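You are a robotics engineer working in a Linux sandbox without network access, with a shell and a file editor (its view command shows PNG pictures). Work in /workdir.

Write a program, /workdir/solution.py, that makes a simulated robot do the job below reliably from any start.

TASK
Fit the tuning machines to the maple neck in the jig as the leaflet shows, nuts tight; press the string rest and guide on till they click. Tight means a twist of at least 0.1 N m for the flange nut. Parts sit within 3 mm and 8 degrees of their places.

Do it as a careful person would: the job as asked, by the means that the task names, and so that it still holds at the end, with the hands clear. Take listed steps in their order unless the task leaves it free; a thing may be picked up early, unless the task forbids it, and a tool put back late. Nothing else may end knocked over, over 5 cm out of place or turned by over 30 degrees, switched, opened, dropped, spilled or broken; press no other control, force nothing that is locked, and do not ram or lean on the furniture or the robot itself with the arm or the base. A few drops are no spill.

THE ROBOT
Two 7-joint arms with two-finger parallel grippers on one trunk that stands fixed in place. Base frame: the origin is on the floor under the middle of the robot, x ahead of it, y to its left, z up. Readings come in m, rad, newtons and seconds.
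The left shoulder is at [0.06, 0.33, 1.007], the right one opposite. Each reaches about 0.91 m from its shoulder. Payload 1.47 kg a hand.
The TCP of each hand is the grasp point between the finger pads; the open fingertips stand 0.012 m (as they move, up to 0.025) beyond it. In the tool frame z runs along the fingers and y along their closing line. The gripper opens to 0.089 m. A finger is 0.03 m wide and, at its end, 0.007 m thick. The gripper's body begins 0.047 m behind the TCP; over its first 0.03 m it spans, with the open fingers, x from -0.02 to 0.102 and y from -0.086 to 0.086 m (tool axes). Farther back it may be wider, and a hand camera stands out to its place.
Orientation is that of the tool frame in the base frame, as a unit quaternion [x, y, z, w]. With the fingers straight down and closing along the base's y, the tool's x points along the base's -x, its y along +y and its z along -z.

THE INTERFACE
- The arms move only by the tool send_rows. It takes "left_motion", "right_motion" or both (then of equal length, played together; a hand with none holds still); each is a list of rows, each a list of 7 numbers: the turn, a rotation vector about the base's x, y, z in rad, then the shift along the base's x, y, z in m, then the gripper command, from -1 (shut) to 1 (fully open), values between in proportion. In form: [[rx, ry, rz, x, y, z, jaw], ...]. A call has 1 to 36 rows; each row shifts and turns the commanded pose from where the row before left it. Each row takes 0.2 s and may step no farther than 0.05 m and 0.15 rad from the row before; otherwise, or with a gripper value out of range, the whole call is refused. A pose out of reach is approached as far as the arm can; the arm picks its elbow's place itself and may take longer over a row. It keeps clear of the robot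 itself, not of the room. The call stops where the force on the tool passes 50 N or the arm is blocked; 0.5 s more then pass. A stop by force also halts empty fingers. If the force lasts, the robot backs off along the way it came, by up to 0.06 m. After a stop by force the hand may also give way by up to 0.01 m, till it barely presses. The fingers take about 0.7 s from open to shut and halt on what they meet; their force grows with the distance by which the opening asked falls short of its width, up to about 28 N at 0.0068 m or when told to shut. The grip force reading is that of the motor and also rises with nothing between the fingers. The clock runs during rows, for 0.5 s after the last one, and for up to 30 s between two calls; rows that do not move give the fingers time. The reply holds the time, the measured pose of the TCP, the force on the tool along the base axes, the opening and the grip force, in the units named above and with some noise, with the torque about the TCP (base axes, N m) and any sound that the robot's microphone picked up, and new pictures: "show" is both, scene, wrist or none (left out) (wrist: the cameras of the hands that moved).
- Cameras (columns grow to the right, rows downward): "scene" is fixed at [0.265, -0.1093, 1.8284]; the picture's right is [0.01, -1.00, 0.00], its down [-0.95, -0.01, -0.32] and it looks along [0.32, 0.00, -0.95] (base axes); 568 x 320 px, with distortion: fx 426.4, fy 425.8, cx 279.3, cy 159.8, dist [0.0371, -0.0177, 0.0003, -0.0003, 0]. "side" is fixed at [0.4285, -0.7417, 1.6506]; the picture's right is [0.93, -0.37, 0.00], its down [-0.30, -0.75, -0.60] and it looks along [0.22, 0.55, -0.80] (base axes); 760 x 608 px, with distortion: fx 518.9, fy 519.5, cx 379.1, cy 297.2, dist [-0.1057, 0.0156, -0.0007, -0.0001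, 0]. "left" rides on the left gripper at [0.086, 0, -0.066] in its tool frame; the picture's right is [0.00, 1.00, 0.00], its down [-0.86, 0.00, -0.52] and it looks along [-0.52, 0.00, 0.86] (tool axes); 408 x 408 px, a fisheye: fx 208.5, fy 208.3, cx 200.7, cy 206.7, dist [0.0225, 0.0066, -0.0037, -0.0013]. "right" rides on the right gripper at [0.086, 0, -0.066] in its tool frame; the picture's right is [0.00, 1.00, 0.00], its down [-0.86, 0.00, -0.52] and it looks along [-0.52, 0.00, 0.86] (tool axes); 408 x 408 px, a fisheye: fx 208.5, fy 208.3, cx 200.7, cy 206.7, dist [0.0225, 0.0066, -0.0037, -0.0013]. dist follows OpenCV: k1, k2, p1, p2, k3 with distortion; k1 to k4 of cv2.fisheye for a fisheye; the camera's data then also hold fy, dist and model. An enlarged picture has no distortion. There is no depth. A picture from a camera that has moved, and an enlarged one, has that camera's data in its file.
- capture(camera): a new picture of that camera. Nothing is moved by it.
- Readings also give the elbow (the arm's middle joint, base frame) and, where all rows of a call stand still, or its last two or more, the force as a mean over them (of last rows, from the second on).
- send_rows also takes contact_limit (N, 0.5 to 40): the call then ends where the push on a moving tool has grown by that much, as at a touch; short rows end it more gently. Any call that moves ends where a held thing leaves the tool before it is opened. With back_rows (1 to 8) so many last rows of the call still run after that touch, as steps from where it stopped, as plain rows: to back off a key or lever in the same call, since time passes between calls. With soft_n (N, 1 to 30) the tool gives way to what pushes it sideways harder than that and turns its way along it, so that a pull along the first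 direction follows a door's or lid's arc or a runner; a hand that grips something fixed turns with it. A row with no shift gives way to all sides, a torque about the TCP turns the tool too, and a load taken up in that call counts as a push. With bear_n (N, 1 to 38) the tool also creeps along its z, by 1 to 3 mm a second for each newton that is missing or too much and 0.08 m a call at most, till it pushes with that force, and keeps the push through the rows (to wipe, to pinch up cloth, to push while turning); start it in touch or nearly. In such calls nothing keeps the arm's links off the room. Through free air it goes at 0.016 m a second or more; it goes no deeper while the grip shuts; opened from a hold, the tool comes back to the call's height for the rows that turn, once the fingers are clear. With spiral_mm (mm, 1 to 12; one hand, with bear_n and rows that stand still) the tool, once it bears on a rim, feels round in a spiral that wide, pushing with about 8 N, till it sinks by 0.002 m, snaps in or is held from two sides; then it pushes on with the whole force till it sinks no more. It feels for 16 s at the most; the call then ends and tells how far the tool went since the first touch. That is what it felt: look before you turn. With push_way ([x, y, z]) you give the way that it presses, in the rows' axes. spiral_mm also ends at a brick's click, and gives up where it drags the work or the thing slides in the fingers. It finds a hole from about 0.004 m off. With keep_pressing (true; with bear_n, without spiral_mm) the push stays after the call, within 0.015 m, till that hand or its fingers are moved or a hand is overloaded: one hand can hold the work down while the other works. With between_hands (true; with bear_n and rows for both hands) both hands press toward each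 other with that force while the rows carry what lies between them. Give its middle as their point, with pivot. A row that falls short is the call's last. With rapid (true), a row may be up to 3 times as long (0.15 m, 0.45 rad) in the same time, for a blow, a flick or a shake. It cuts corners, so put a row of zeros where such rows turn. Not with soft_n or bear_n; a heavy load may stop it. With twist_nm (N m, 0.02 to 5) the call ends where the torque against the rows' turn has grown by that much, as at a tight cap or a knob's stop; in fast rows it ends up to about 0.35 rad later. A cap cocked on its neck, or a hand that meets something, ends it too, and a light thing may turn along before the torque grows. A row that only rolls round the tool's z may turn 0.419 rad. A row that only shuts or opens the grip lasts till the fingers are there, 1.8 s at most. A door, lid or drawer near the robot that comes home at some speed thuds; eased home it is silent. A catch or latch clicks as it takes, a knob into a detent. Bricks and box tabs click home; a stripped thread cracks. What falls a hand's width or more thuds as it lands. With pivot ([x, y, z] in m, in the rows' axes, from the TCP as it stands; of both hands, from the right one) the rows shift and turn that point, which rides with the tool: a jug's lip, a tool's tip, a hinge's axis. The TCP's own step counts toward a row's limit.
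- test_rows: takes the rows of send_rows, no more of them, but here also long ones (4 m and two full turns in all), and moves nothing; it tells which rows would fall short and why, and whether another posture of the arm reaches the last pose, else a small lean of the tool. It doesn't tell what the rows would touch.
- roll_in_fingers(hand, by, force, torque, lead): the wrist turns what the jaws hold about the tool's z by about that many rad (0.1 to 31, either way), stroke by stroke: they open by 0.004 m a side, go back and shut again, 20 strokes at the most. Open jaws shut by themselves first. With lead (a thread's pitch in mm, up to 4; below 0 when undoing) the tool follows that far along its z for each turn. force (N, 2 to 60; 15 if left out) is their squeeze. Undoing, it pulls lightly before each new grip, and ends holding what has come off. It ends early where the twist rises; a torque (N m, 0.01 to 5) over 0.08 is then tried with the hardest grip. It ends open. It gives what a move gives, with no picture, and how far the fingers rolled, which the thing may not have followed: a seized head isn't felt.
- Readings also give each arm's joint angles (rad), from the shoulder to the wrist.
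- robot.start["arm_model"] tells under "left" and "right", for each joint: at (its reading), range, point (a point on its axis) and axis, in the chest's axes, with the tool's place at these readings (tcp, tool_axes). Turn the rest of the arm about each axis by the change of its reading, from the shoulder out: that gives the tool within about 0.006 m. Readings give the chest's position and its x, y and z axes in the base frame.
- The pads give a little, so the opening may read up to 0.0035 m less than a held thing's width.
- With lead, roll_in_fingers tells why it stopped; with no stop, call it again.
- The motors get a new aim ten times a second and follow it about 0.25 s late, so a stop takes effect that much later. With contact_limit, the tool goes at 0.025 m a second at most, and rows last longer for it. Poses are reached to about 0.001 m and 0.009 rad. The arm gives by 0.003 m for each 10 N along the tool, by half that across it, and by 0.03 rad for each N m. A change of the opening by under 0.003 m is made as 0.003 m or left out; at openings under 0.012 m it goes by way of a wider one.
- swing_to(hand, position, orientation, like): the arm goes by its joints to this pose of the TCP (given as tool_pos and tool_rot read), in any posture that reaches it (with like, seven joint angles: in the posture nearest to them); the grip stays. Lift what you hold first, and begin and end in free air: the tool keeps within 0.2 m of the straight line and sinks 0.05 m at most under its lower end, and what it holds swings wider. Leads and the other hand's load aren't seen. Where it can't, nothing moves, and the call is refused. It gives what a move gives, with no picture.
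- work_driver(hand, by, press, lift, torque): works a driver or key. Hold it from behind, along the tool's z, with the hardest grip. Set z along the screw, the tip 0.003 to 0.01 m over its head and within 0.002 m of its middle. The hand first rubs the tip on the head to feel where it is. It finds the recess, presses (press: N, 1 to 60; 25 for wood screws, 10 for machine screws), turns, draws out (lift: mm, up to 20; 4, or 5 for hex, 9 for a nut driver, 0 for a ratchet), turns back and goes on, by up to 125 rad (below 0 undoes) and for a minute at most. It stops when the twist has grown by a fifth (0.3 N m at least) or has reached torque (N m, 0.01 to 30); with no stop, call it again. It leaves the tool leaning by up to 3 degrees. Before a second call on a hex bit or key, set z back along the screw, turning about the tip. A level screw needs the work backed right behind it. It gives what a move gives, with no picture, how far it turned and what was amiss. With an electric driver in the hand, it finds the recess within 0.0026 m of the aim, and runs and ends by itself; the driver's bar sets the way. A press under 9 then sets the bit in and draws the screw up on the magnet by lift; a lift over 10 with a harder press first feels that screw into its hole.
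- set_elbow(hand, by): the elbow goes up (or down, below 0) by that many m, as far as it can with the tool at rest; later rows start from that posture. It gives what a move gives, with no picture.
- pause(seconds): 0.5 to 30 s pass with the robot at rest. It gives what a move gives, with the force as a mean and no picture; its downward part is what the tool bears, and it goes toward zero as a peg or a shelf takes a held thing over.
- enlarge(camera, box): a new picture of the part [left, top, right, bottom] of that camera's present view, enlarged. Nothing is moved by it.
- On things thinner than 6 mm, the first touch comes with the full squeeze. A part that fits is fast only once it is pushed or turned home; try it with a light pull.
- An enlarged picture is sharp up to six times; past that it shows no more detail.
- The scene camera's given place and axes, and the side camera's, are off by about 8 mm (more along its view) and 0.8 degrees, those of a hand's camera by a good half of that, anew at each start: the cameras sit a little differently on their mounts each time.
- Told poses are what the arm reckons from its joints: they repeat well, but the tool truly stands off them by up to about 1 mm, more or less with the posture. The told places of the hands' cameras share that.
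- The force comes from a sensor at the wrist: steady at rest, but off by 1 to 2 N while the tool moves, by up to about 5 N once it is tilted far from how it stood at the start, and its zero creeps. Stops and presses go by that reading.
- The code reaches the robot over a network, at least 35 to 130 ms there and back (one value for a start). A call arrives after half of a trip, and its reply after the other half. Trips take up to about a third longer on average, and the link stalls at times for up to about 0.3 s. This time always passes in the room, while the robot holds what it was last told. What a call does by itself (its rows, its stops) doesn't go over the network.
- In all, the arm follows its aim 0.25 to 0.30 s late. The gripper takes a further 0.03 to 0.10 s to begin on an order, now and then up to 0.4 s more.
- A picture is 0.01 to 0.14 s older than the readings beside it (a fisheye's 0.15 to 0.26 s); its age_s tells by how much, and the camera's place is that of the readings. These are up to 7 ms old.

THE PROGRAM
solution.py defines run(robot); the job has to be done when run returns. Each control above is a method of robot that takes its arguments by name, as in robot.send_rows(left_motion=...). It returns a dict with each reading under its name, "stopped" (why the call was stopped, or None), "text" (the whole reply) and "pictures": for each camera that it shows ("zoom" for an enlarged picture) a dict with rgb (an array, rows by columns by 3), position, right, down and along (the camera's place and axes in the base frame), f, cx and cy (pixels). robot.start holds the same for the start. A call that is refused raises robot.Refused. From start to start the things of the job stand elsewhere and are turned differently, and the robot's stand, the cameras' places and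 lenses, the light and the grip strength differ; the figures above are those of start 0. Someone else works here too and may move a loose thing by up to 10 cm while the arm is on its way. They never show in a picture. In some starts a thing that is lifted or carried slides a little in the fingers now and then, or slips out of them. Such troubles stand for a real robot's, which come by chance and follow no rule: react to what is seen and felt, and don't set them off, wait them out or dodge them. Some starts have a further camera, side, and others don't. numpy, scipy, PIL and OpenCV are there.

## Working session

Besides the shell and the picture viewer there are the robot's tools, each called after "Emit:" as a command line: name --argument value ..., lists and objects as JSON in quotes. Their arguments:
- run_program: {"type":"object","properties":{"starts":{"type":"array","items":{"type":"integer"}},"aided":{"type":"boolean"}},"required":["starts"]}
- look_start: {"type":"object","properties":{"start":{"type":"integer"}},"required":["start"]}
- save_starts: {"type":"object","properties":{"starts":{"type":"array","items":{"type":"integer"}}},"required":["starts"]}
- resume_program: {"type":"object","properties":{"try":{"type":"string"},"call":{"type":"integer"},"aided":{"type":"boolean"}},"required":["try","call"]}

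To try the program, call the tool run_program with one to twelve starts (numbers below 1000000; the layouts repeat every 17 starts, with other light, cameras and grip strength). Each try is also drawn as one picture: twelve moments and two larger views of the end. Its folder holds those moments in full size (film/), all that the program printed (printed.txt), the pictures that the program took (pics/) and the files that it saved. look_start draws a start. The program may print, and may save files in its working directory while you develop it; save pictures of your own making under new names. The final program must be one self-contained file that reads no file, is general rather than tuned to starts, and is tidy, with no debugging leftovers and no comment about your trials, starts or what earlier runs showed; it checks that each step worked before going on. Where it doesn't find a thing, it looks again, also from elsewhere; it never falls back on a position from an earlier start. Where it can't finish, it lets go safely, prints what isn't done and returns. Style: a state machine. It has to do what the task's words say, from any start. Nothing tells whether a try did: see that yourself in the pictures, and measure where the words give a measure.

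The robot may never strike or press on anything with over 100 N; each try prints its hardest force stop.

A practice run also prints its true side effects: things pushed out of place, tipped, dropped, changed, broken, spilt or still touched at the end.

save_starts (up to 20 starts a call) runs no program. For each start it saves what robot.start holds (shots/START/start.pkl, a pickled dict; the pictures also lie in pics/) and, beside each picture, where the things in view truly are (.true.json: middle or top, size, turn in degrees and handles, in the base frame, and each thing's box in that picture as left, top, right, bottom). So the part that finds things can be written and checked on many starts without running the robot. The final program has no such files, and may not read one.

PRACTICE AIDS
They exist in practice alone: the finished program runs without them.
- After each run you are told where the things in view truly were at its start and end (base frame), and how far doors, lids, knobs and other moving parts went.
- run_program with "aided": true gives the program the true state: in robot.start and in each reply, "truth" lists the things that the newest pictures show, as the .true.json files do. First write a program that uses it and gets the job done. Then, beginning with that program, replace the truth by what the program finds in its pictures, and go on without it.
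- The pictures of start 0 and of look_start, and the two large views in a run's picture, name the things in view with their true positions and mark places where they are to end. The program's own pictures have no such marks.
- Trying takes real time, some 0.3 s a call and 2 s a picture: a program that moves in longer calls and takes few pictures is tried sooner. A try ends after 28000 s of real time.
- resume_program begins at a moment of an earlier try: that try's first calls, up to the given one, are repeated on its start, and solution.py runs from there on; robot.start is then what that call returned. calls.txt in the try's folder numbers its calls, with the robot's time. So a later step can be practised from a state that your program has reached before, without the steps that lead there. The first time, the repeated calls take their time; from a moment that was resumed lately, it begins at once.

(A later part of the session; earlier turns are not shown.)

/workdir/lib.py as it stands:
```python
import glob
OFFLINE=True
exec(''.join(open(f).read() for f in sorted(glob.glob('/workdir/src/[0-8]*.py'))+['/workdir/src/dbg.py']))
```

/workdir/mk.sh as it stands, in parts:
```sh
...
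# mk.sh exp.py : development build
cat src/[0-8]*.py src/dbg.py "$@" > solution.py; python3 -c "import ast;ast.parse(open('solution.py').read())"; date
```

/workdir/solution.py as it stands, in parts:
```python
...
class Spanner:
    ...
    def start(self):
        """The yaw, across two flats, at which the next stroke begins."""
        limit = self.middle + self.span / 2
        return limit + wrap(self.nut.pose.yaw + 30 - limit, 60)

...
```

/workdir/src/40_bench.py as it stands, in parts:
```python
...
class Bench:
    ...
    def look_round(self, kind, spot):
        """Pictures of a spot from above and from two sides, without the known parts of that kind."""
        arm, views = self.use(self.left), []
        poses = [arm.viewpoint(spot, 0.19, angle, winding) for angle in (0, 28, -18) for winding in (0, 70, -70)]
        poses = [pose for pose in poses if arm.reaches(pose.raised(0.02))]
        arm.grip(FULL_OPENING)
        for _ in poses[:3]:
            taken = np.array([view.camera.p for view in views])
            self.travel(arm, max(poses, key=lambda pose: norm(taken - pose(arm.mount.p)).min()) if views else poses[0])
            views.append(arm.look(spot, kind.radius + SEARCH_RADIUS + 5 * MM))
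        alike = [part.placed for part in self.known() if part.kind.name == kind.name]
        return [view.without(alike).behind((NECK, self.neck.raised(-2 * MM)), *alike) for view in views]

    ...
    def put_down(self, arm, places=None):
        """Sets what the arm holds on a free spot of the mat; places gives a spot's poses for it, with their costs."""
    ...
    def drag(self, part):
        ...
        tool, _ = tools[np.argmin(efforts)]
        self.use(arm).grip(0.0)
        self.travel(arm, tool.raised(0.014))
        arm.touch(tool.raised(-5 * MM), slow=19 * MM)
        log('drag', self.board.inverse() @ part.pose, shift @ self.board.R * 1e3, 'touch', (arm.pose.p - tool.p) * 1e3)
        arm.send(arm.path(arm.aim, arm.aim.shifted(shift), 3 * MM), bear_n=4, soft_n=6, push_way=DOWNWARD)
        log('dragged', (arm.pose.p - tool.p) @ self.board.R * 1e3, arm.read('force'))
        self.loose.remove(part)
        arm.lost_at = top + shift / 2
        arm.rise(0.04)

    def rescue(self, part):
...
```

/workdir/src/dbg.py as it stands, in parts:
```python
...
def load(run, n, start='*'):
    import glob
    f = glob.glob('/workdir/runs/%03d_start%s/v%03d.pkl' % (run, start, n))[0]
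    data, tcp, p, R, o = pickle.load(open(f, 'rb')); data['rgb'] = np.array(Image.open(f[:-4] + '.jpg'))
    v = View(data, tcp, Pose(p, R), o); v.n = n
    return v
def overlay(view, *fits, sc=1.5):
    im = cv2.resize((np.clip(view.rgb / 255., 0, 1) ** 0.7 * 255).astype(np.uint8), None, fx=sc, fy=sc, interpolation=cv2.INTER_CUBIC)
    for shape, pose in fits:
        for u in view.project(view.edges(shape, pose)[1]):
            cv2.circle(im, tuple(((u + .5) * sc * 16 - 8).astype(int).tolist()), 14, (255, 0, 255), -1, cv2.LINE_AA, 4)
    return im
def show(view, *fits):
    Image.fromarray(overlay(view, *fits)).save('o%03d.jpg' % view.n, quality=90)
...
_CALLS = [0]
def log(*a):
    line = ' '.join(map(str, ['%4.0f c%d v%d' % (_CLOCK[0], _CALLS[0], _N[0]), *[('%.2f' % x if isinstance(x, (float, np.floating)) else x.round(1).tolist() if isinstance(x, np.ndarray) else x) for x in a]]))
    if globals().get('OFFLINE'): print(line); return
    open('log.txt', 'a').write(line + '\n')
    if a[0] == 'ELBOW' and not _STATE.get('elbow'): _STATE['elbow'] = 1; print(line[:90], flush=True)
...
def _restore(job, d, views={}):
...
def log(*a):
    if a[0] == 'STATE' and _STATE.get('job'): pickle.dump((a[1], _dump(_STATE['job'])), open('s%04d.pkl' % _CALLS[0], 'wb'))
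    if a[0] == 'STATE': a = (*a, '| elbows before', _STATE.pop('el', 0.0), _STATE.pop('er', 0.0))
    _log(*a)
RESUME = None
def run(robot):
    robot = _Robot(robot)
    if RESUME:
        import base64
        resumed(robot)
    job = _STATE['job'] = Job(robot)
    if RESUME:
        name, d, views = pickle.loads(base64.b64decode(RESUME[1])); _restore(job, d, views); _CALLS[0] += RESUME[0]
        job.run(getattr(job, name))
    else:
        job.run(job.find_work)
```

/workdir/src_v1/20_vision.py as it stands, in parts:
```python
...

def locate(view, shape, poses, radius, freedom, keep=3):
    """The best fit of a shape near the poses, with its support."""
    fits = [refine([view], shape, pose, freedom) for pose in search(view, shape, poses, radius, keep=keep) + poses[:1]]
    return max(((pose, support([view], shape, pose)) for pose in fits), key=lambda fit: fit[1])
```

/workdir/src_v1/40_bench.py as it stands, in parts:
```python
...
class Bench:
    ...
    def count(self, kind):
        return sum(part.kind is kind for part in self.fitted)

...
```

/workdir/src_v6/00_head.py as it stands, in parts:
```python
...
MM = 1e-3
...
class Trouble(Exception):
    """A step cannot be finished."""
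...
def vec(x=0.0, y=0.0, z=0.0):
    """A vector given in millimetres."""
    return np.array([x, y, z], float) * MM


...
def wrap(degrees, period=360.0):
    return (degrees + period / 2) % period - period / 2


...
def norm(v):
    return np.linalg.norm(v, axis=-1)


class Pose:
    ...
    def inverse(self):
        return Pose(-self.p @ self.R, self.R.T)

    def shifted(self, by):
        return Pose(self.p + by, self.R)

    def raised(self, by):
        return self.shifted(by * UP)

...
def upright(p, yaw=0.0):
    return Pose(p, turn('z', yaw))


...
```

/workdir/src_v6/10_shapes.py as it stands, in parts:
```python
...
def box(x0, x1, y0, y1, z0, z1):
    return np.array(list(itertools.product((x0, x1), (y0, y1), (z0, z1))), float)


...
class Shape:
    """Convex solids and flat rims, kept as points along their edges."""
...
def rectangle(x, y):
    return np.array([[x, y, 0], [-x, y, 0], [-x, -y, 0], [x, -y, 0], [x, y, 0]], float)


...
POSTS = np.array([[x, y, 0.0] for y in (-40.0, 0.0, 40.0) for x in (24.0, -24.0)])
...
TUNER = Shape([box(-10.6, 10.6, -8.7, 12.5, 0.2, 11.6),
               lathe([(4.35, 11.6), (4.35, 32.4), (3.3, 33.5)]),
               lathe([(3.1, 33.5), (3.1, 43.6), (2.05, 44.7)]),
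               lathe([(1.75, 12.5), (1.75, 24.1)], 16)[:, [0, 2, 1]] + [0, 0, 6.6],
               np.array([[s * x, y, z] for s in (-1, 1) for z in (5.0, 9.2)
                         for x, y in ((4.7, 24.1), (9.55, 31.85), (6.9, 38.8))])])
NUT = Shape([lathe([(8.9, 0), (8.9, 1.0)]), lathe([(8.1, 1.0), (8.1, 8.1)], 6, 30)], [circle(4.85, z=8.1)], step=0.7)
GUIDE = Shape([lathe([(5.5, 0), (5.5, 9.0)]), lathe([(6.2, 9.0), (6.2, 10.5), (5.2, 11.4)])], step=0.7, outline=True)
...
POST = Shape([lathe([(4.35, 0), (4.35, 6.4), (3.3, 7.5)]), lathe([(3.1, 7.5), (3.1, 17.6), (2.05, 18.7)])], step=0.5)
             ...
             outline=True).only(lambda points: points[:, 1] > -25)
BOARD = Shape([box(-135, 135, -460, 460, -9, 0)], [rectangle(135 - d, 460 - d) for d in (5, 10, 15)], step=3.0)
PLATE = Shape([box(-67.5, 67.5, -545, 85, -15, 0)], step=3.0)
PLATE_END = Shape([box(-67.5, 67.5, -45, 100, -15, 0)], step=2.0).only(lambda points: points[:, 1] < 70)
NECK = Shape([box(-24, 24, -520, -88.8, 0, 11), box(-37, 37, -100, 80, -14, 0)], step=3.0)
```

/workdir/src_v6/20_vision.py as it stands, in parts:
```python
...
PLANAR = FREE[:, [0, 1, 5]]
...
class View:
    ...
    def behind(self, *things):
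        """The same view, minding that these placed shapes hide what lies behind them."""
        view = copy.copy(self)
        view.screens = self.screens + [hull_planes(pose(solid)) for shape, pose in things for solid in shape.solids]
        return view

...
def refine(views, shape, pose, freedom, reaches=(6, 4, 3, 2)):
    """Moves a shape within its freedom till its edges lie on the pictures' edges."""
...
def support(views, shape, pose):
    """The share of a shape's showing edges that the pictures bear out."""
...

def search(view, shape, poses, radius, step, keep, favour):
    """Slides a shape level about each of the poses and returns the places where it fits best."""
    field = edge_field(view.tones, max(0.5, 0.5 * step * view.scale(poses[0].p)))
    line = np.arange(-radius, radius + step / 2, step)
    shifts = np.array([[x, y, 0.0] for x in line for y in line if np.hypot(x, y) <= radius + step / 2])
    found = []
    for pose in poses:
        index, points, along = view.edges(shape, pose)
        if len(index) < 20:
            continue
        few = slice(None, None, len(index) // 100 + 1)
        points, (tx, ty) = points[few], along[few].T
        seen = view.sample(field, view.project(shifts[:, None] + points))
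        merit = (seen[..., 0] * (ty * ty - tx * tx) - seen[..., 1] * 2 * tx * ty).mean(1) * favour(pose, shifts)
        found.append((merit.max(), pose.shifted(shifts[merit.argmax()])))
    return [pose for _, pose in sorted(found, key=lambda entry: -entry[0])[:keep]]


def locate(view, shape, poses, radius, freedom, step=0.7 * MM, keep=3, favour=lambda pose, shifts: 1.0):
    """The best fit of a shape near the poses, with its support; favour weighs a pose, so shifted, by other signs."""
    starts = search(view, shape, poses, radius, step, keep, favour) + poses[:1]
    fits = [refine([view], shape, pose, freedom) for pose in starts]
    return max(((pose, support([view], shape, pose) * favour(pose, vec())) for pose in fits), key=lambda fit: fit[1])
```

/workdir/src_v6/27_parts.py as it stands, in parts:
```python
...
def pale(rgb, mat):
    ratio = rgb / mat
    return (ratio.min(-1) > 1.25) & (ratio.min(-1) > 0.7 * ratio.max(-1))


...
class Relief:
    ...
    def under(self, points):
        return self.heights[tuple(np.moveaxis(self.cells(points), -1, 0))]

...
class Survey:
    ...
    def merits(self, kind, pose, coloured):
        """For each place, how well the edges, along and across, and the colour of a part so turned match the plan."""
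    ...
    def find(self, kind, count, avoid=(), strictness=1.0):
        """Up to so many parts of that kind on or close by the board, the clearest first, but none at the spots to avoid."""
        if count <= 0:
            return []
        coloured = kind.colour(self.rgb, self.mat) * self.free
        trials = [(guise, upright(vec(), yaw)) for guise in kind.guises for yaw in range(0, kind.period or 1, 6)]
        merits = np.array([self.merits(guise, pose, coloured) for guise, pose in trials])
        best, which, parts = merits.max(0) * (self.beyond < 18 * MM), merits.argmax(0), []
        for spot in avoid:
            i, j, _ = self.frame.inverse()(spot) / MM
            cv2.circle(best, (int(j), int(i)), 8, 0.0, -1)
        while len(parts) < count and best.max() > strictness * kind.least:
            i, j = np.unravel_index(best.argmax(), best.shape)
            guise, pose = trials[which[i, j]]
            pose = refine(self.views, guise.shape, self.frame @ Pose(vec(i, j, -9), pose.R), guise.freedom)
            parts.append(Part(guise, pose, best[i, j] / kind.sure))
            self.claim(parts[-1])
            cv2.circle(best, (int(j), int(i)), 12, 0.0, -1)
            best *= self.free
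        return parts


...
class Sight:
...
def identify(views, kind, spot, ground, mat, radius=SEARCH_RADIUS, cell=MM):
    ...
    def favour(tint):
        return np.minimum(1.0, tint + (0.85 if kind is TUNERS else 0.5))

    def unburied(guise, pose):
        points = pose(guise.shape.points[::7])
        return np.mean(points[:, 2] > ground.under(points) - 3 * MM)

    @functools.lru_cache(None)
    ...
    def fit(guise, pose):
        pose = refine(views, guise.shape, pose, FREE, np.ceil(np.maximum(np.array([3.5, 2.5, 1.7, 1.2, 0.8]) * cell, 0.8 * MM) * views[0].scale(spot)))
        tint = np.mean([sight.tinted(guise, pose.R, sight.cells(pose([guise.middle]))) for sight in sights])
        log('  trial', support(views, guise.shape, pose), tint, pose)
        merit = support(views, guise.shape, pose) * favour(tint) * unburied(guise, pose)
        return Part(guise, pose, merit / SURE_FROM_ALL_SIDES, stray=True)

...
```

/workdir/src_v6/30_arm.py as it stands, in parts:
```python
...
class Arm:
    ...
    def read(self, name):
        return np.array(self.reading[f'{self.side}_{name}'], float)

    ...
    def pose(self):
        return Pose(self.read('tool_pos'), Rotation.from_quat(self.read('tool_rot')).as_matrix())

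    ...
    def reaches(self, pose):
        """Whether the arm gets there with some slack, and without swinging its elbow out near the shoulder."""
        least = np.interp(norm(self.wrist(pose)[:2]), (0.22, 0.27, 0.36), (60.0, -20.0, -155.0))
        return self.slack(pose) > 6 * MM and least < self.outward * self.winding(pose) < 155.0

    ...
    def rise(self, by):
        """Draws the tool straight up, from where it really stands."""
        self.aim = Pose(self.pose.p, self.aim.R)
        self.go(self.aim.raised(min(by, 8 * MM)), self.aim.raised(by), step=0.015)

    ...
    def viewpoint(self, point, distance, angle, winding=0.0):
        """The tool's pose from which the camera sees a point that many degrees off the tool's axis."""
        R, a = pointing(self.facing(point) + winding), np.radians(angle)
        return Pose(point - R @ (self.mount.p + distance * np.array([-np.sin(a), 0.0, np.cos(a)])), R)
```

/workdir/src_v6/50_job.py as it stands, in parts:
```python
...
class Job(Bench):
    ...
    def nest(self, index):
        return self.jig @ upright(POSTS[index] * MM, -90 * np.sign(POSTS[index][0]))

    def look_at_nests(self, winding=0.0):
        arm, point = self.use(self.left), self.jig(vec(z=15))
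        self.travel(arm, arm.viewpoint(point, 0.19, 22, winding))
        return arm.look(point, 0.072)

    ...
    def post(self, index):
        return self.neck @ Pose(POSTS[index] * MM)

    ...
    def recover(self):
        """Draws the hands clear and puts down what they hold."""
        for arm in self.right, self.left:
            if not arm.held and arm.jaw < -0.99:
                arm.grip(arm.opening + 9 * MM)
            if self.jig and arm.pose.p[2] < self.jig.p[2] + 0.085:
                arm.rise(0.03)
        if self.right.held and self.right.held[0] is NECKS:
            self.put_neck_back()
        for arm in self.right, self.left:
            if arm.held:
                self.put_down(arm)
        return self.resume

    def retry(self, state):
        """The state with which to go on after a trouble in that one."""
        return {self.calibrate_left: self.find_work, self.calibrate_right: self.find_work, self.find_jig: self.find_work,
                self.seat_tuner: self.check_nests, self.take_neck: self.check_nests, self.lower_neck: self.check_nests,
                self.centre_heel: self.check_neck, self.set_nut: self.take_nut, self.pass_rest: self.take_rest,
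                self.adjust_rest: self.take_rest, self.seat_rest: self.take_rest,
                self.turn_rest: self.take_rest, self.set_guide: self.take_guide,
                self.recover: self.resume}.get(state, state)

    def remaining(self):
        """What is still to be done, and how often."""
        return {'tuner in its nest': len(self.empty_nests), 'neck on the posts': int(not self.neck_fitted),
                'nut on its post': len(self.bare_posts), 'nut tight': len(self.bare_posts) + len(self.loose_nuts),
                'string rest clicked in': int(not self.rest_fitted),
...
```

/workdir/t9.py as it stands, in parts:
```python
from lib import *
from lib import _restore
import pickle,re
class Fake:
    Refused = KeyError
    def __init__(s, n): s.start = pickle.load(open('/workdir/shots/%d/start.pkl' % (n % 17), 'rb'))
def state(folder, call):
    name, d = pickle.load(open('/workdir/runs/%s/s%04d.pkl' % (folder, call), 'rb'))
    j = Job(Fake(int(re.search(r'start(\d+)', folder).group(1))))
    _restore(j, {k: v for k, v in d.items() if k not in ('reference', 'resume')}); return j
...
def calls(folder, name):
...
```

```bash
cd /workdir; cp -r src src_v7; python3 - <<'E'
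import re
def sub(f,a,b):
    s=open(f).read(); assert s.count(a)==1,(f,a,s.count(a)); open(f,'w').write(s.replace(a,b))
sub('src/10_shapes.py',"""BOARD = Shape([box(-135, 135, -460, 460, -9, 0)], [rectangle(135 - d, 460 - d) for d in (5, 10, 15)], step=3.0)
""","""NECK_BLOCKS = [box(-118, -38, y, y + 8, 0, 12) for y in (-408, -400, -38, -30)]
BOARD = Shape([box(-135, 135, -460, 460, -9, 0), *NECK_BLOCKS], [rectangle(135 - d, 460 - d) for d in (5, 10, 15)], step=3.0)
""")
sub('src/10_shapes.py',"""NUT = Shape(""","""NEST_PLACES = [upright(post * MM, -90 * np.sign(post[0])) for post in POSTS]
TUNER_SET = Shape([place(solid) / MM for place in NEST_PLACES for solid in TUNER.solids[2::2]], outline=True)
NUT = Shape(""")
sub('src/50_job.py',"self.jig @ upright(POSTS[index] * MM, -90 * np.sign(POSTS[index][0]))","self.jig @ NEST_PLACES[index]")
sub('src/50_job.py','''                self.put_down(arm)
        return self.resume
''','''                self.put_down(arm)
        return self.check_jig if self.neck_fitted else self.resume

    def check_jig(self):
        """Looks whether the jig, with all that is on it, has been pushed aside, and if so reckons with its new place."""
        view = self.look_at_nests().behind((NECK, self.neck))
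        seen, merit = locate(view, TUNER_SET, [self.jig], 18 * MM, PLANAR)
        log('jig', merit, self.jig.inverse() @ seen)
        show(view, (TUNER_SET, seen))
        if merit > 0.5 and norm(seen.p - self.jig.p) > 2 * MM:
            move = seen @ self.jig.inverse()
            self.jig, self.neck, self.board = seen, move @ self.neck, move @ self.board
            for part in self.fitted:
                part.pose = move @ part.pose
        return self.resume
''')
sub('src/50_job.py',"self.recover: self.resume}","self.recover: self.resume, self.check_jig: self.resume}")
sub('src/40_bench.py',"""        arm.lost_at = top + shift / 2
        arm.rise(0.04)
""","""        arm.lost_at = top + shift / 2
        raise Trouble(f'the {part.kind.name} had to be dragged, and must be looked for anew')
""")
sub('src/40_bench.py',"""        poses = [arm.viewpoint(spot, 0.19, angle, winding) for angle in (0, 28, -18) for winding in (0, 70, -70)]
        poses = [pose for pose in poses if arm.reaches(pose.raised(0.02))]
""","""        for angles, windings in ((0, 28, -18), (0, 70, -70)), ((0, 28, 42), (0, 35, -35, 60, -60)):
            poses = [arm.viewpoint(spot, 0.19, angle, winding) for angle in angles for winding in windings]
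            poses = [pose for pose in poses if arm.reaches(pose.raised(0.02))]
            if len(poses) >= 3:
                break
""")
sub('src/27_parts.py',"""    def unburied(guise, pose):
        points = pose(guise.shape.points[::7])
        return np.mean(points[:, 2] > ground.under(points) - 3 * MM)
""","""    def grounded(guise, pose):
        points = pose(guise.shape.points[::7])
        gaps = (points[:, 2] - ground.under(points)) / MM
        return np.mean(gaps > -3) * (1.0 if gaps.min() < (9 if kind.count == 1 else 20) else 0.4)
""")
s=open('src/27_parts.py').read().replace('unburied(','grounded('); open('src/27_parts.py','w').write(s)
sub('src/27_parts.py',"""        best, which, parts = merits.max(0) * (self.beyond < 18 * MM), merits.argmax(0), []
""","""        trust = np.select([self.beyond < 5 * MM, self.beyond < 18 * MM], [1.0, 0.6 if kind.colour is pale else 1.0])
        best, which, parts = merits.max(0) * trust, merits.argmax(0), []
""")
sub('src/27_parts.py','''but none at the spots to avoid."""
''','''but none at the spots to avoid.

        Off the board a pale colour counts for little, since the table may be as pale.
        """
''')
sub('src/20_vision.py',"def search(view, shape, poses, radius, step, keep, favour):","def search(view, shape, poses, radius, keep, step=0.7 * MM):")
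sub('src/20_vision.py',".mean(1) * favour(pose, shifts)",".mean(1)")
sub('src/20_vision.py','''def locate(view, shape, poses, radius, freedom, step=0.7 * MM, keep=3, favour=lambda pose, shifts: 1.0):
    """The best fit of a shape near the poses, with its support; favour weighs a pose, so shifted, by other signs."""
    starts = search(view, shape, poses, radius, step, keep, favour) + poses[:1]
    fits = [refine([view], shape, pose, freedom) for pose in starts]
    return max(((pose, support([view], shape, pose) * favour(pose, vec())) for pose in fits), key=lambda fit: fit[1])
''','''def locate(view, shape, poses, radius, freedom, keep=3):
    """The best fit of a shape near the poses, with its support."""
    fits = [refine([view], shape, pose, freedom) for pose in search(view, shape, poses, radius, keep) + poses[:1]]
    return max(((pose, support([view], shape, pose)) for pose in fits), key=lambda fit: fit[1])
''')
E
grep -n "locate(\|search(" src/*.py | grep -v "^src/20" | cut -c1-170; cat src/45_spanner.py; cat res.sh; grep -n "STATE take_rest" runs/050_start180/log.txt | sed -n '2p;10,12p' | cut -c1-60;  grep -n "STATE take_rest" runs/050_start170/log.txt | sed -n '1,4p' | cut -c1-60
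```

```text
src/25_find.py:35:    return locate(view.linear(), HOLES, trials, radius, FREE)
src/27_parts.py:261:        pose, merit = locate(view, kind.shape, poses, 13 * MM, kind.freedom, keep=2)
src/40_bench.py:467:        seen, merit = locate(view, kind.shape, trials, 2.5 * MM, kind.freedom)
src/50_job.py:108:        jig, merit = locate(view.behind(*[part.placed for part in self.fitted]), NESTS, [self.jig], radius, PLANAR)
src/50_job.py:143:        seen, merit = locate(view.behind(*others), TUNER, [nest], 3 * MM, PLANAR)
src/50_job.py:166:        seen, merit = locate(view, PLATE_END, [cradle], 15 * MM, SLIDING)
src/50_job.py:180:        neck, merit = locate(view.linear(), HOLES, [expected.raised(z * MM) for z in (0, -4, 4, -8, -14, -20)], 6 * MM, FREE)
src/50_job.py:303:        seen, merit = locate(view, shape, [place], 2.5 * MM, SLIDING)
src/50_job.py:329:            seen, merit = locate(view.behind((POST, post)), NUT, trials, 2.5 * MM, PLANAR)
src/50_job.py:424:        seen, merit = locate(view, SLOT, [slot], 2 * MM, SLIDING)
src/50_job.py:539:        seen, merit = locate(view, TUNER_SET, [self.jig], 18 * MM, PLANAR)
# ---------------------------------------------------------------- turning a nut

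THREAD_PITCH = 1 * MM
TIGHT = 0.1
STROKES = (0, 240), (6, 120), (10, 60), (14, 60), (18, 60), (24, 60)    # the tool's pitch and its turn, in degrees
LAST_STROKES = 120    # their turn keeps the wrist off the ends of its range under load


class Spanner:
    """A hand that screws a nut down to its seat stroke by stroke, leaning where it must to reach."""

    def __init__(self, arm, nut, seat):
        self.arm, self.nut, self.seat = arm, nut, seat
        self.middle = arm.facing(nut.pose.p)
        for self.pitch, self.span in STROKES:
            self.hold = NUTS.hold(0, self.pitch).raised(0.0 if self.pitch else 0.5 * MM)
            ends = [self.at(self.middle + side * (self.span / 2 + 30)).raised(24 * MM) for side in (-1, 1)]
            if min(map(arm.slack, ends)) > 4 * MM:
                break

    @property
    def gap(self):
        return self.nut.pose.p[2] - self.seat

    @property
    def yaw(self):
        return self.middle + wrap(self.arm.aim.yaw - self.middle)

    @property
    def start(self):
        """The yaw, across two flats, at which the next stroke begins."""
        limit = self.middle + self.span / 2
        return limit + wrap(self.nut.pose.yaw + 30 - limit, 60)

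    def at(self, yaw):
        return upright(self.nut.pose.p, yaw) @ self.hold

    def arc(self, end, fast):
        """The poses that turn the tool about the nut's axis to that yaw."""
        count = int(np.ceil(np.radians(abs(end - self.yaw)) / (0.41 if fast and not self.pitch else 0.14)))
        poses = [self.at(yaw) for yaw in np.linspace(self.yaw, end, count + 1)[1:]]
        return poses if self.pitch else [Pose(self.arm.aim.p, pose.R) for pose in poses]

    def twist(self):
        """The torque about the nut's axis, as a mean at rest."""
        self.arm.call('pause', seconds=0.5)
        lever = self.arm.pose.p - self.nut.pose.p
        return (self.arm.read('wrist_torque') + np.cross(lever, self.arm.read('force')))[2]

    def engage(self):
        """Brings the open jaws down round the nut."""
        self.arm.go(self.at(self.start).raised(0.02))
        if self.arm.touch(self.at(self.start), 5.0):
            raise Trouble('the fingers do not get round the nut')
        self.arm.settle(self.at(self.start))

    def strain(self, idle):
        """Turns on by small steps till the twist has thrice stood well over what is asked; tells whether it is tight."""
        twists = [0.0] * 3
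        while len(twists) < 18 and sorted(twists)[-3] < 1.35 * TIGHT:
            self.arm.send([self.at(self.yaw - 2.0)])
            twists.append(self.twist() - idle)
        log('strain', np.array(twists[3:]) * 100, 'idle', idle * 100, 'gap', self.gap * 1e3, 'width', self.arm.opening * 1e3)
        return sorted(twists)[-3] > 1.15 * TIGHT

    def stroke(self):
        """Goes back for a new grip, turns the nut and lets go; tells whether it has come tight."""
        fast = self.gap > 1.2 * MM
        self.span = self.span if fast else min(self.span, LAST_STROKES)
        arm, start = self.arm, self.start
        arm.send(self.arc(start, fast=True) + [self.at(start)])
        idle = self.twist()
        if not 13 * MM < arm.grip(0.0) < 17 * MM:
            raise Trouble('the nut is not between the fingers')
        tight = arm.send(self.arc(start - self.span, fast), twist_nm=0.08) and self.strain(idle)
        arm.grip(NUTS.opening)
        sunk = min(self.gap, (start - self.yaw) / 360 * THREAD_PITCH)
        self.nut.pose = upright(self.nut.pose.p - sunk * UP, self.yaw - 30)
        return tight

    def tighten(self):
        self.engage()
        for _ in range(round((self.gap / THREAD_PITCH + 2) * 360 / min(self.span, LAST_STROKES))):
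            if self.stroke():
                break
        else:
            raise Trouble('the nut does not come tight')
        if self.gap > 1.5 * MM:
            raise Trouble('the nut jams before it is down')
        self.arm.rise(0.03)


#!/bin/bash
# res.sh runfolder call [extra.py] : build a development solution that resumes there
python3 - $1 $2 <<'PY'
import sys,pickle,base64
f='/workdir/runs/'+sys.argv[1]; c=int(sys.argv[2])
name,d=pickle.load(open(f+'/s%04d.pkl'%c,'rb'))
views={v[1]:(open(f+'/v%03d.pkl'%v[1],'rb').read(),open(f+'/v%03d.jpg'%v[1],'rb').read()) for v in d['reference'][1]}
open('/tmp/resume.py','w').write("RESUME=(%d,'%s')\n"%(c,base64.b64encode(pickle.dumps((name,d,views))).decode()))
print(name)
PY
./mk.sh /tmp/resume.py $3
312:2027 c1045 v158 STATE take_rest | elbows before 0.33 0.2
618:2465 c1279 v254 STATE take_rest | elbows before 0.28 0.3
644:2513 c1304 v264 STATE take_rest | elbows before 0.33 0.3
691:2585 c1336 v277 STATE take_rest | elbows before 0.33 0.3
403:2789 c1577 v167 STATE take_rest | elbows before 0.33 0.3
412:2821 c1595 v172 STATE take_rest | elbows before 0.30 0.3
426:2889 c1628 v177 STATE take_rest | elbows before 0.33 0.2
432:2918 c1645 v182 STATE take_rest | elbows before 0.33 0.3
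```

```bash
cd /workdir; python3 - <<'E'
def sub(f,a,b):
    s=open(f).read(); assert s.count(a)==1,(f,a,s.count(a)); open(f,'w').write(s.replace(a,b))
sub('src/40_bench.py',"""        arm.lost_at = top + shift / 2
""","""        arm.lost_at = top + shift / 2
        arm.rise(0.04)
""")
sub('src/dbg.py',"""        name, d, views = pickle.loads(base64.b64decode(RESUME[1])); _restore(job, d, views); _CALLS[0] += RESUME[0]
""","""        pick = min(RESUME, key=lambda r: abs(r[2] - t0))
        name, d, views = pickle.loads(base64.b64decode(pick[1])); _restore(job, d, views); _CALLS[0] += pick[0]
""")
sub('src/dbg.py',"""        import base64
""","""        import base64
        t0 = robot.start['clock']
""")
E
cat > res.sh <<'E'
#!/bin/bash
# res.sh "folder:call folder:call ..." [extra.py] : build a development solution that resumes at these
python3 - $1 <<'PY'
import sys,pickle,base64
out=[]
for a in sys.argv[1:]:
    f,c=a.split(':'); f='/workdir/runs/'+f; c=int(c)
    name,d=pickle.load(open(f+'/s%04d.pkl'%c,'rb'))
    views={v[1]:(open(f+'/v%03d.pkl'%v[1],'rb').read(),open(f+'/v%03d.jpg'%v[1],'rb').read()) for v in d['reference'][1]}
    t=[float(l.split()[0]) for l in open(f+'/log.txt') if ' c%d '%c in l and 'STATE' in l][0]
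    out.append((c,base64.b64encode(pickle.dumps((name,d,views))).decode(),t)); print(name,t)
open('/tmp/resume.py','w').write("RESUME=%r\n"%out)
PY
./mk.sh /tmp/resume.py $2
E
./res.sh "050_start180:1045 050_start180:1304 050_start170:1628"; sed -n '1045,1046p' runs/050_start180/calls.txt | cut -c1-150; ls -la solution.py
```

```text
take_rest 2027.0
take_rest 2513.0
take_rest 2889.0
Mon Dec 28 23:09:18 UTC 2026
1045 2026.8 s send_rows
1046 2029.3 s send_rows
-rw-r--r-- 1 agent agent 944446 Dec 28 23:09 solution.py
```

Emit:
resume_program --try "050_start180" --call 1045 --aided true

```text
start 180: the program ran to its end; ended at 2487 s after 232 calls; force stops 0; side effects: none; picture: runs/051_start180/film.png
truly, at the start (base frame, m): tuning machine middle [0.619, 0.363, 0.781], turned 170.0 degrees; tuning machine middle [0.618, 0.301, 0.781], turned 176.0 degrees; tuning machine middle [0.602, 0.24, 0.781], turned -87.0 degrees; tuning machine middle [0.532, 0.354, 0.781], turned -94.0 degrees; tuning machine middle [0.563, 0.303, 0.781], turned -12.0 degrees; tuning machine middle [0.393, 0.257, 0.781], turned -127.0 degrees; maple neck middle [0.437, -0.173, 0.784], turned -90.0 degrees; flange nut middle [0.517, 0.405, 0.763], turned 29.0 degrees; flange nut middle [0.463, 0.344, 0.763], turned -73.0 degrees; flange nut middle [0.463, 0.298, 0.763], turned -56.0 degrees; flange nut middle [0.417, 0.37, 0.763], turned -39.0 degrees; flange nut middle [0.417, 0.324, 0.763], turned -22.0 degrees; flange nut middle [0.449, 0.249, 0.763], turned 142.0 degrees; bone string rest middle [0.465, 0.173, 0.762], turned 175.0 degrees; string guide middle [0.541, 0.172, 0.765], turned -85.0 degrees; neck kit board middle [0.515, -0.04, 0.76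], turned -90.0 degrees
truly, at the end (base frame, m): tuning machine middle [0.531, 0.021, 0.796], turned 88.0 degrees; tuning machine middle [0.609, 0.099, 0.796], turned -93.0 degrees; tuning machine middle [0.609, 0.059, 0.796], turned -93.0 degrees; tuning machine middle [0.531, 0.101, 0.796], turned 88.0 degrees; tuning machine middle [0.609, 0.019, 0.796], turned -92.0 degrees; tuning machine middle [0.531, 0.06, 0.796], turned 88.0 degrees; maple neck middle [0.57, -0.173, 0.799], turned -90.0 degrees; flange nut middle [0.546, 0.1, 0.804], turned -46.0 degrees; flange nut middle [0.546, 0.02, 0.804], turned -136.0 degrees; flange nut middle [0.594, 0.06, 0.804], turned -75.0 degrees; flange nut middle [0.594, 0.1, 0.804], turned -139.0 degrees; flange nut middle [0.546, 0.06, 0.804], turned -79.0 degrees; flange nut middle [0.594, 0.02, 0.804], turned 104.0 degrees; bone string rest middle [0.57, -0.039, 0.812], turned 90.0 degrees; string guide middle [0.57, -0.007, 0.806], turned -85.0 degrees; neck jig middle [0.57, -0.17, 0.776], turned -90.0 degrees
take_rest: the string rest had to be dragged, and must be looked for anew
take_rest: the string rest had to be dragged, and must be looked for anew
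take_rest: the string rest had to be dragged, and must be looked for anew
Done
```

```bash
cd /workdir; grep -v "trial\|carry\|survey\|spot " runs/051_start180/log.txt | cut -c1-170 | head -70
```

```text
   0 c1047 v3 STATE take_rest | elbows before 0.00 0.00
2049 c1063 v10 hunt [(126, [-54.0, -17.0, 0.0]), (6, [18.0, 166.0, 41.0]), (5, [-81.0, -22.0, 2.0]), (118, [-68.0, -19.0, 0.0]), (14, [41.0, -72.0, 51.0]), (13, [-39.0, -
2060 c1070 v13 look down string rest 1.79 <[-57.4, -17.0, 2.2] yaw -175.4 tilt 85.5> gap -0.69
2073 c1073 v13 drag <[-57.4, -17.0, 2.2] yaw -175.4 tilt 85.5> [-0.0, 30.0, 0.0] touch [0.4, 0.1, 0.2]
2076 c1074 v13 dragged [0.4, 29.8, -5.7] [-0.8, -1.3, 0.6]
2078 c1075 v13 TROUBLE the string rest had to be dragged, and must be looked for anew
2078 c1075 v13 STATE recover | elbows before 0.33 0.34
2081 c1077 v13 STATE check_jig | elbows before 0.25 0.33
2083 c1079 v14 jig 0.48 <[0.7, 0.0, 0.0] yaw -0.9 tilt 0.0>
2083 c1079 v14 STATE take_rest | elbows before 0.28 0.33
2102 c1092 v21 hunt [(131, [-58.0, -17.0, 0.0]), (14, [56.0, 27.0, 41.0]), (8, [25.0, 100.0, 41.0]), (4, [79.0, 135.0, 41.0]), (126, [-66.0, -18.0, 0.0]), (67, [70.0, 7.0
2114 c1099 v24 look down string rest 1.68 <[-58.2, -10.5, -0.5] yaw 7.3 tilt 8.0> gap -1.28
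2123 c1101 v25 inspect string rest flat 1.68 1.45 <[-58.1, -11.3, 0.0] yaw 7.4 tilt 0.0>
2133 c1108 v28 look down string rest 1.87 <[-57.5, -16.7, 2.1] yaw -172.6 tilt 85.6> gap -0.69
2146 c1111 v28 drag <[-57.5, -16.7, 2.1] yaw -172.6 tilt 85.6> [-7.8, 29.0, 0.0] touch [0.0, -0.6, 0.3]
2149 c1112 v28 dragged [-7.7, 28.7, -5.7] [-0.4, -1.7, 0.3]
2151 c1113 v28 TROUBLE the string rest had to be dragged, and must be looked for anew
2151 c1113 v28 STATE recover | elbows before 0.33 0.33
2154 c1115 v28 STATE check_jig | elbows before 0.26 0.33
2156 c1117 v29 jig 0.49 <[0.6, -0.2, 0.0] yaw -0.9 tilt 0.0>
2156 c1117 v29 STATE take_rest | elbows before 0.29 0.33
2175 c1130 v36 hunt [(129, [-58.0, -17.0, 0.0]), (7, [79.0, 50.0, 41.0]), (117, [-70.0, -19.0, 0.0]), (28, [81.0, 96.0, 41.0]), (23, [-41.0, -13.0, 0.0]), (12, [137.0, -7
2187 c1137 v39 look down string rest 1.71 <[-58.3, -10.1, -0.5] yaw 7.4 tilt 8.7> gap -1.47
2202 c1140 v39 drag <[-58.3, -10.1, -0.5] yaw 7.4 tilt 8.7> [-15.0, 26.0, 0.0] touch [0.5, -0.7, 0.2]
2205 c1141 v39 dragged [-13.9, 25.4, -5.2] [-0.7, -0.9, 0.1]
2207 c1142 v39 TROUBLE the string rest had to be dragged, and must be looked for anew
2207 c1142 v39 STATE recover | elbows before 0.33 0.33
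2210 c1144 v39 STATE check_jig | elbows before 0.25 0.33
2213 c1146 v40 jig 0.49 <[0.9, 0.0, 0.0] yaw -0.9 tilt 0.0>
2213 c1146 v40 STATE take_rest | elbows before 0.28 0.33
2232 c1159 v47 hunt [(128, [-50.0, -15.0, 0.0]), (30, [-80.0, -21.0, 0.0]), (7, [74.0, 58.0, 41.0]), (4, [25.0, 99.0, 41.0]), (3, [30.0, 55.0, 41.0]), (127, [-70.0, -18.0
2245 c1166 v50 look down string rest 1.88 <[-58.9, -9.6, -0.3] yaw 7.6 tilt 1.2> gap -0.62
2251 c1168 v51 inspect string rest flat 1.88 1.30 <[-58.8, -10.0, 0.0] yaw 7.6 tilt 0.0>
2261 c1175 v54 look down string rest 1.81 <[-58.8, -9.3, -0.3] yaw 7.6 tilt 6.6> gap -1.09
2261 c1175 v54 fetch string rest effort inf least 0.00
2275 c1179 v54 take string rest width 41.80 winding -39.55 lean 0.00 miss [0.1, -0.2, 0.2]
2276 c1180 v54 weight 0.00
2291 c1183 v54 put down string rest <[-60.0, 225.0, 0.0] yaw 75.1 tilt 0.0> [0.1, -0.4, -0.2]
2294 c1185 v54 STATE take_rest | elbows before 0.33 0.33
2304 c1194 v59 inspect string rest flat 1.66 1.39 <[-59.9, 224.7, 0.0] yaw 75.6 tilt 0.0>
2304 c1194 v59 fetch string rest effort 0.22 least 0.00
2313 c1198 v59 take string rest width 41.80 winding 5.75 lean 0.00 miss [0.0, -0.0, 0.6]
2314 c1199 v59 weight 0.10
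2314 c1199 v59 STATE pass_rest | elbows before 0.33 0.33
2340 c1211 v59 hand over 5.90 [0.4, 0.0, 0.1]
2344 c1213 v59 STATE adjust_rest | elbows before 0.31 0.33
2367 c1220 v59 stood [0.5, 0.1, 0.7] width 5.90
2370 c1222 v59 regrip [0.3, 0.2, 0.1]
2371 c1223 v59 STATE seat_rest | elbows before 0.34 0.28
2375 c1227 v60 held string rest 0.62 <[0.2, 0.3, 0.0] yaw 0.1 tilt 0.0> width 5.90
2375 c1227 v60 slot 0.78 <[0.1, -0.0, 0.0] yaw 0.0 tilt 0.0>
2379 c1229 v60 fretboard 5.00
2384 c1232 v60 peck -4.30 0.06 [0.1, 0.8, -0.2]
2386 c1233 v60 press 10 [569.2, -38.1, 838.5] [-1.6, -0.1, 8.7]
2388 c1234 v60 heard snap
2388 c1234 v60 press 18 [568.7, -38.4, 837.6] [-1.0, 0.2, 16.2]
2392 c1236 v60 STATE take_guide | elbows before 0.33 0.24
2405 c1248 v65 inspect string guide  1.07 1.26 <[25.9, 212.4, 0.0] yaw 0.0 tilt 0.0>
2405 c1248 v65 fetch string guide effort 1.66 least 1.07
2434 c1252 v65 take string guide width 12.10 winding -56.92 lean 0.00 miss [-0.1, 0.7, 0.1]
2436 c1253 v65 weight 0.30
2436 c1253 v65 STATE set_guide | elbows before 0.33 0.34
2448 c1257 v66 held string guide 0.73 <[0.1, -0.2, 0.0] yaw 0.0 tilt 0.0> width 12.10
2448 c1257 v66 post or pin 0.93 [0.0, -1.3, 0.0]
2457 c1262 v66 down [-0.2, -0.0, 1.1] [-1.1, -1.4, 0.6]
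2460 c1264 v66 STATE press_guide | elbows before 0.31 0.33
2471 c1269 v66 touch [0.6, -0.1, 1.0]
2473 c1270 v66 press 10 [570.6, -8.1, 836.5] [-1.7, -0.3, 8.8]
2474 c1271 v66 press 18 [570.3, -7.9, 836.1] [-1.0, -0.3, 17.2]
2476 c1272 v66 press 26 [570.2, -7.8, 835.9] [-1.5, -0.6, 24.8]
```

Emit:
resume_program --try "050_start170" --call 1628 --aided true

```text
start 170: the program ran to its end; ended at 3348 s after 243 calls; force stops 0; side effects: none; picture: runs/052_start170/film.png
truly, at the start (base frame, m): tuning machine middle [0.752, 0.276, 0.781], turned -84.0 degrees; tuning machine middle [0.752, 0.205, 0.781], turned -98.0 degrees; tuning machine middle [0.752, 0.139, 0.781], turned -87.0 degrees; tuning machine middle [0.669, 0.271, 0.781], turned -165.0 degrees; tuning machine middle [0.682, 0.189, 0.781], turned -81.0 degrees; tuning machine middle [0.666, 0.127, 0.781], turned 145.0 degrees; maple neck middle [0.587, -0.273, 0.784], turned -90.0 degrees; flange nut middle [0.613, 0.29, 0.763], turned -90.0 degrees; flange nut middle [0.613, 0.244, 0.763], turned -73.0 degrees; flange nut middle [0.613, 0.198, 0.763], turned -56.0 degrees; flange nut middle [0.567, 0.27, 0.763], turned -39.0 degrees; flange nut middle [0.554, 0.227, 0.763], turned 79.0 degrees; flange nut middle [0.587, 0.153, 0.763], turned -38.0 degrees; bone string rest middle [0.531, 0.172, 0.762], turned 152.0 degrees; string guide middle [0.596, 0.111, 0.765], turned -173.0 degrees; neck kit board middle [0.665, -0.14, 0.76], turned -90.0 degrees
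truly, at the end (base frame, m): tuning machine middle [0.76, -0.042, 0.796], turned -93.0 degrees; tuning machine middle [0.682, -0.001, 0.796], turned 88.0 degrees; tuning machine middle [0.76, -0.082, 0.796], turned -93.0 degrees; tuning machine middle [0.682, -0.041, 0.796], turned 87.0 degrees; tuning machine middle [0.76, -0.002, 0.796], turned -93.0 degrees; tuning machine middle [0.682, -0.081, 0.796], turned 87.0 degrees; maple neck middle [0.72, -0.275, 0.799], turned -90.0 degrees; flange nut middle [0.697, -0.042, 0.804], turned 165.0 degrees; flange nut middle [0.697, -0.082, 0.804], turned -104.0 degrees; flange nut middle [0.745, -0.042, 0.804], turned -61.0 degrees; flange nut middle [0.745, -0.002, 0.804], turned -46.0 degrees; flange nut middle [0.745, -0.082, 0.804], turned 114.0 degrees; flange nut middle [0.697, -0.002, 0.804], turned -173.0 degrees; bone string rest middle [0.721, -0.14, 0.812], turned -92.0 degrees; string guide middle [0.721, -0.109, 0.806], turned -156.0 degrees; red electric guitar middle [0.21, 0.521, 1.641], turned 0.0 degrees
take_rest: the string rest had to be dragged, and must be looked for anew
take_rest: the string rest had to be dragged, and must be looked for anew
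take_rest: the string rest had to be dragged, and must be looked for anew
Done
```

```bash
cd /workdir; grep -v "trial\|carry\|survey\|spot \|STATE\|TROUBLE" runs/052_start170/log.txt | cut -c1-150 | head -32; export OMP_NUM_THREADS=1 OPENBLAS_NUM_THREADS=1; cat > t35.py <<'E'
from t9 import *
import lib
lib.log=lambda *a:None
ims=[]
SH={'set':(TUNER_SET,'jig'),
 'posts':(Shape([POST.solids[1]/MM+p for p in POSTS],step=0.7),'neck'),
 'posts+fl':(Shape([s/MM+p for p in POSTS for s in (POST.solids[1],NUT.solids[0])],step=1.0),'neck'),
 'postsO':(Shape([POST.solids[1]/MM+p for p in POSTS],step=0.7,outline=True),'neck'),
}
for run,st in ((51,180),(52,170)):
    f='%03d_start%d'%(run,st)
    for l in open('runs/%s/log.txt'%f):
        if ' jig 0.' in l:
            n=int(l.split()[2][1:]); c=max(x for x in calls(f,'check_jig') if x<int(l.split()[1][1:])); j=state(f,c); v=load(run,n,st).behind((NECK,j.neck.raised(-MM)))
            for name,(sh,fr) in SH.items():
                P=getattr(j,fr); out=[]
                for d in ((0,0),(8,-11),(-14,5)):
                    seen,m=locate(v,sh,[P.shifted(vec(*d))],18*MM,PLANAR); e=P.inverse()@seen; out.append('%.2f %s %.1f'%(m,(e.p[:2]*1e3).round(1),wrap(e.yaw)))
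                print(st,n,name,' | '.join(out))
            ims.append(overlay(v,(SH['posts+fl'][0],j.neck),sc=1.5)); break
Image.fromarray(np.hstack(ims)).save('/tmp/m.png')
E
timeout 500 python3 t35.py
```

```text
2910 c1646 v10 hunt [(92, [-30.0, 16.0, 0.0]), (37, [-152.0, 321.0, -9.0]), (6, [-127.0, 299.0, 0.0]), (3, [-14.0, 57.0, 15.0]), (95, [-32.0, 16.0, 0.
2923 c1653 v13 look down string rest 1.91 <[-31.9, 15.5, 0.5] yaw -115.8 tilt 1.7> gap -0.08
2929 c1655 v14 inspect string rest  1.91 1.30 <[-31.5, 15.1, 0.0] yaw -115.4 tilt 0.0>
2929 c1655 v14 fetch string rest effort inf least 0.00
2938 c1658 v14 drag <[-31.5, 15.1, 0.0] yaw -115.4 tilt 0.0> [-21.2, 21.2, 0.0] touch [-0.2, 0.1, -0.2]
2940 c1659 v14 dragged [-20.1, 20.2, -6.1] [2.7, -1.3, 3.9]
2948 c1664 v15 jig 0.52 <[1.6, -0.8, 0.0] yaw -1.0 tilt 0.0>
2964 c1677 v22 hunt [(100, [-29.0, 16.0, 0.0]), (32, [-153.0, 321.0, -9.0]), (6, [-127.0, 299.0, 0.0]), (101, [-31.0, 16.0, 0.0]), (34, [-154.0, 319.0
2977 c1684 v25 look down string rest 1.80 <[-31.0, 15.0, -0.3] yaw -115.8 tilt 6.4> gap -1.34
2983 c1686 v26 inspect string rest  1.80 1.43 <[-30.7, 15.0, 0.0] yaw -115.3 tilt 0.0>
2994 c1693 v29 look down string rest 1.95 <[-31.1, 15.3, -0.2] yaw 64.4 tilt 2.0> gap -0.45
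2994 c1693 v29 fetch string rest effort inf least 0.00
3006 c1696 v29 drag <[-31.1, 15.3, 0.0] yaw 64.4 tilt 0.0> [-29.0, 7.8, 0.0] touch [-0.1, -0.1, -0.2]
3008 c1697 v29 dragged [-26.7, 7.1, -6.2] [3.5, -0.4, 3.3]
3016 c1702 v30 jig 0.43 <[1.7, -1.3, 0.0] yaw -0.9 tilt 0.0>
3033 c1715 v37 hunt [(100, [-31.0, 13.0, 0.0]), (28, [-152.0, 321.0, -9.0]), (6, [-20.0, 39.0, 0.0]), (99, [-30.0, 18.0, 0.0]), (33, [-154.0, 317.0, -
3046 c1722 v40 look down string rest 1.87 <[-30.4, 14.8, -0.0] yaw -115.7 tilt 7.2> gap -0.99
3058 c1729 v43 look down string rest 1.84 <[-30.6, 14.9, -1.0] yaw 64.3 tilt 1.9> gap -1.39
3058 c1729 v43 fetch string rest effort inf least 0.00
3070 c1732 v43 drag <[-30.6, 14.9, 0.0] yaw 64.3 tilt 0.0> [-29.0, -7.8, 0.0] touch [-0.3, 0.2, -0.3]
3073 c1733 v43 dragged [-28.7, -8.1, -5.5] [1.2, 0.5, 0.0]
3080 c1738 v44 jig 0.53 <[1.4, -1.7, 0.0] yaw -1.0 tilt 0.0>
3095 c1751 v51 hunt [(100, [-36.0, 20.0, 0.0]), (79, [236.0, 547.0, -9.0]), (75, [141.0, 60.0, -9.0]), (72, [88.0, 48.0, 40.0]), (72, [241.0, 506.0, -
3110 c1759 v54 look down string rest 1.81 <[-36.5, 19.0, 0.1] yaw -91.2 tilt 4.3> gap -0.44
3118 c1761 v55 inspect string rest flat 1.81 1.30 <[-36.7, 18.9, 0.0] yaw -90.6 tilt 0.0>
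3128 c1768 v58 look down string rest 1.84 <[-36.6, 19.1, 0.5] yaw -91.2 tilt 3.3> gap -0.09
3128 c1768 v58 fetch string rest effort inf least 0.00
3141 c1772 v58 take string rest width 42.00 winding 36.01 lean 8.00 miss [0.2, -0.2, -0.5]
3142 c1773 v58 weight 0.10
3158 c1776 v58 put down string rest <[-20.0, 245.0, 0.0] yaw -104.0 tilt 0.0> [0.4, -0.3, -0.1]
3172 c1787 v63 inspect string rest flat 1.70 1.32 <[-19.7, 244.7, 0.0] yaw 75.4 tilt 0.0>
3172 c1787 v63 fetch string rest effort 0.22 least 0.00
180 14 set 0.48 [0.7 0. ] -0.9 | 0.48 [0.7 0.1] -0.9 | 0.47 [ 0.7 -0.2] -0.8
180 14 posts 0.59 [ 0.9 -0.1] 0.1 | 0.59 [ 0.8 -0.1] 0.1 | 0.59 [ 0.9 -0.1] 0.1
180 14 posts+fl 0.44 [0.5 0.2] 0.2 | 0.43 [0.4 0.3] 0.1 | 0.44 [0.5 0.1] 0.2
180 14 postsO 0.61 [0.5 0. ] 0.1 | 0.58 [1. 0.] 0.4 | 0.58 [0.9 0. ] 0.5
170 15 set 0.52 [ 1.6 -0.8] -1.0 | 0.52 [ 1.7 -0.7] -1.1 | 0.52 [ 1.6 -0.8] -1.0
170 15 posts 0.56 [ 1.6 -0.7] -0.1 | 0.56 [ 1.7 -0.7] -0.1 | 0.56 [ 1.6 -0.6] -0.2
170 15 posts+fl 0.49 [ 1.6 -0.3] -0.2 | 0.48 [ 1.6 -0.2] -0.2 | 0.49 [ 1.6 -0.3] -0.2
170 15 postsO 0.59 [ 1.6 -0.4] -0.3 | 0.58 [ 1.6 -0.4] -0.3 | 0.50 [ 2.1 -1.2] -0.1
```

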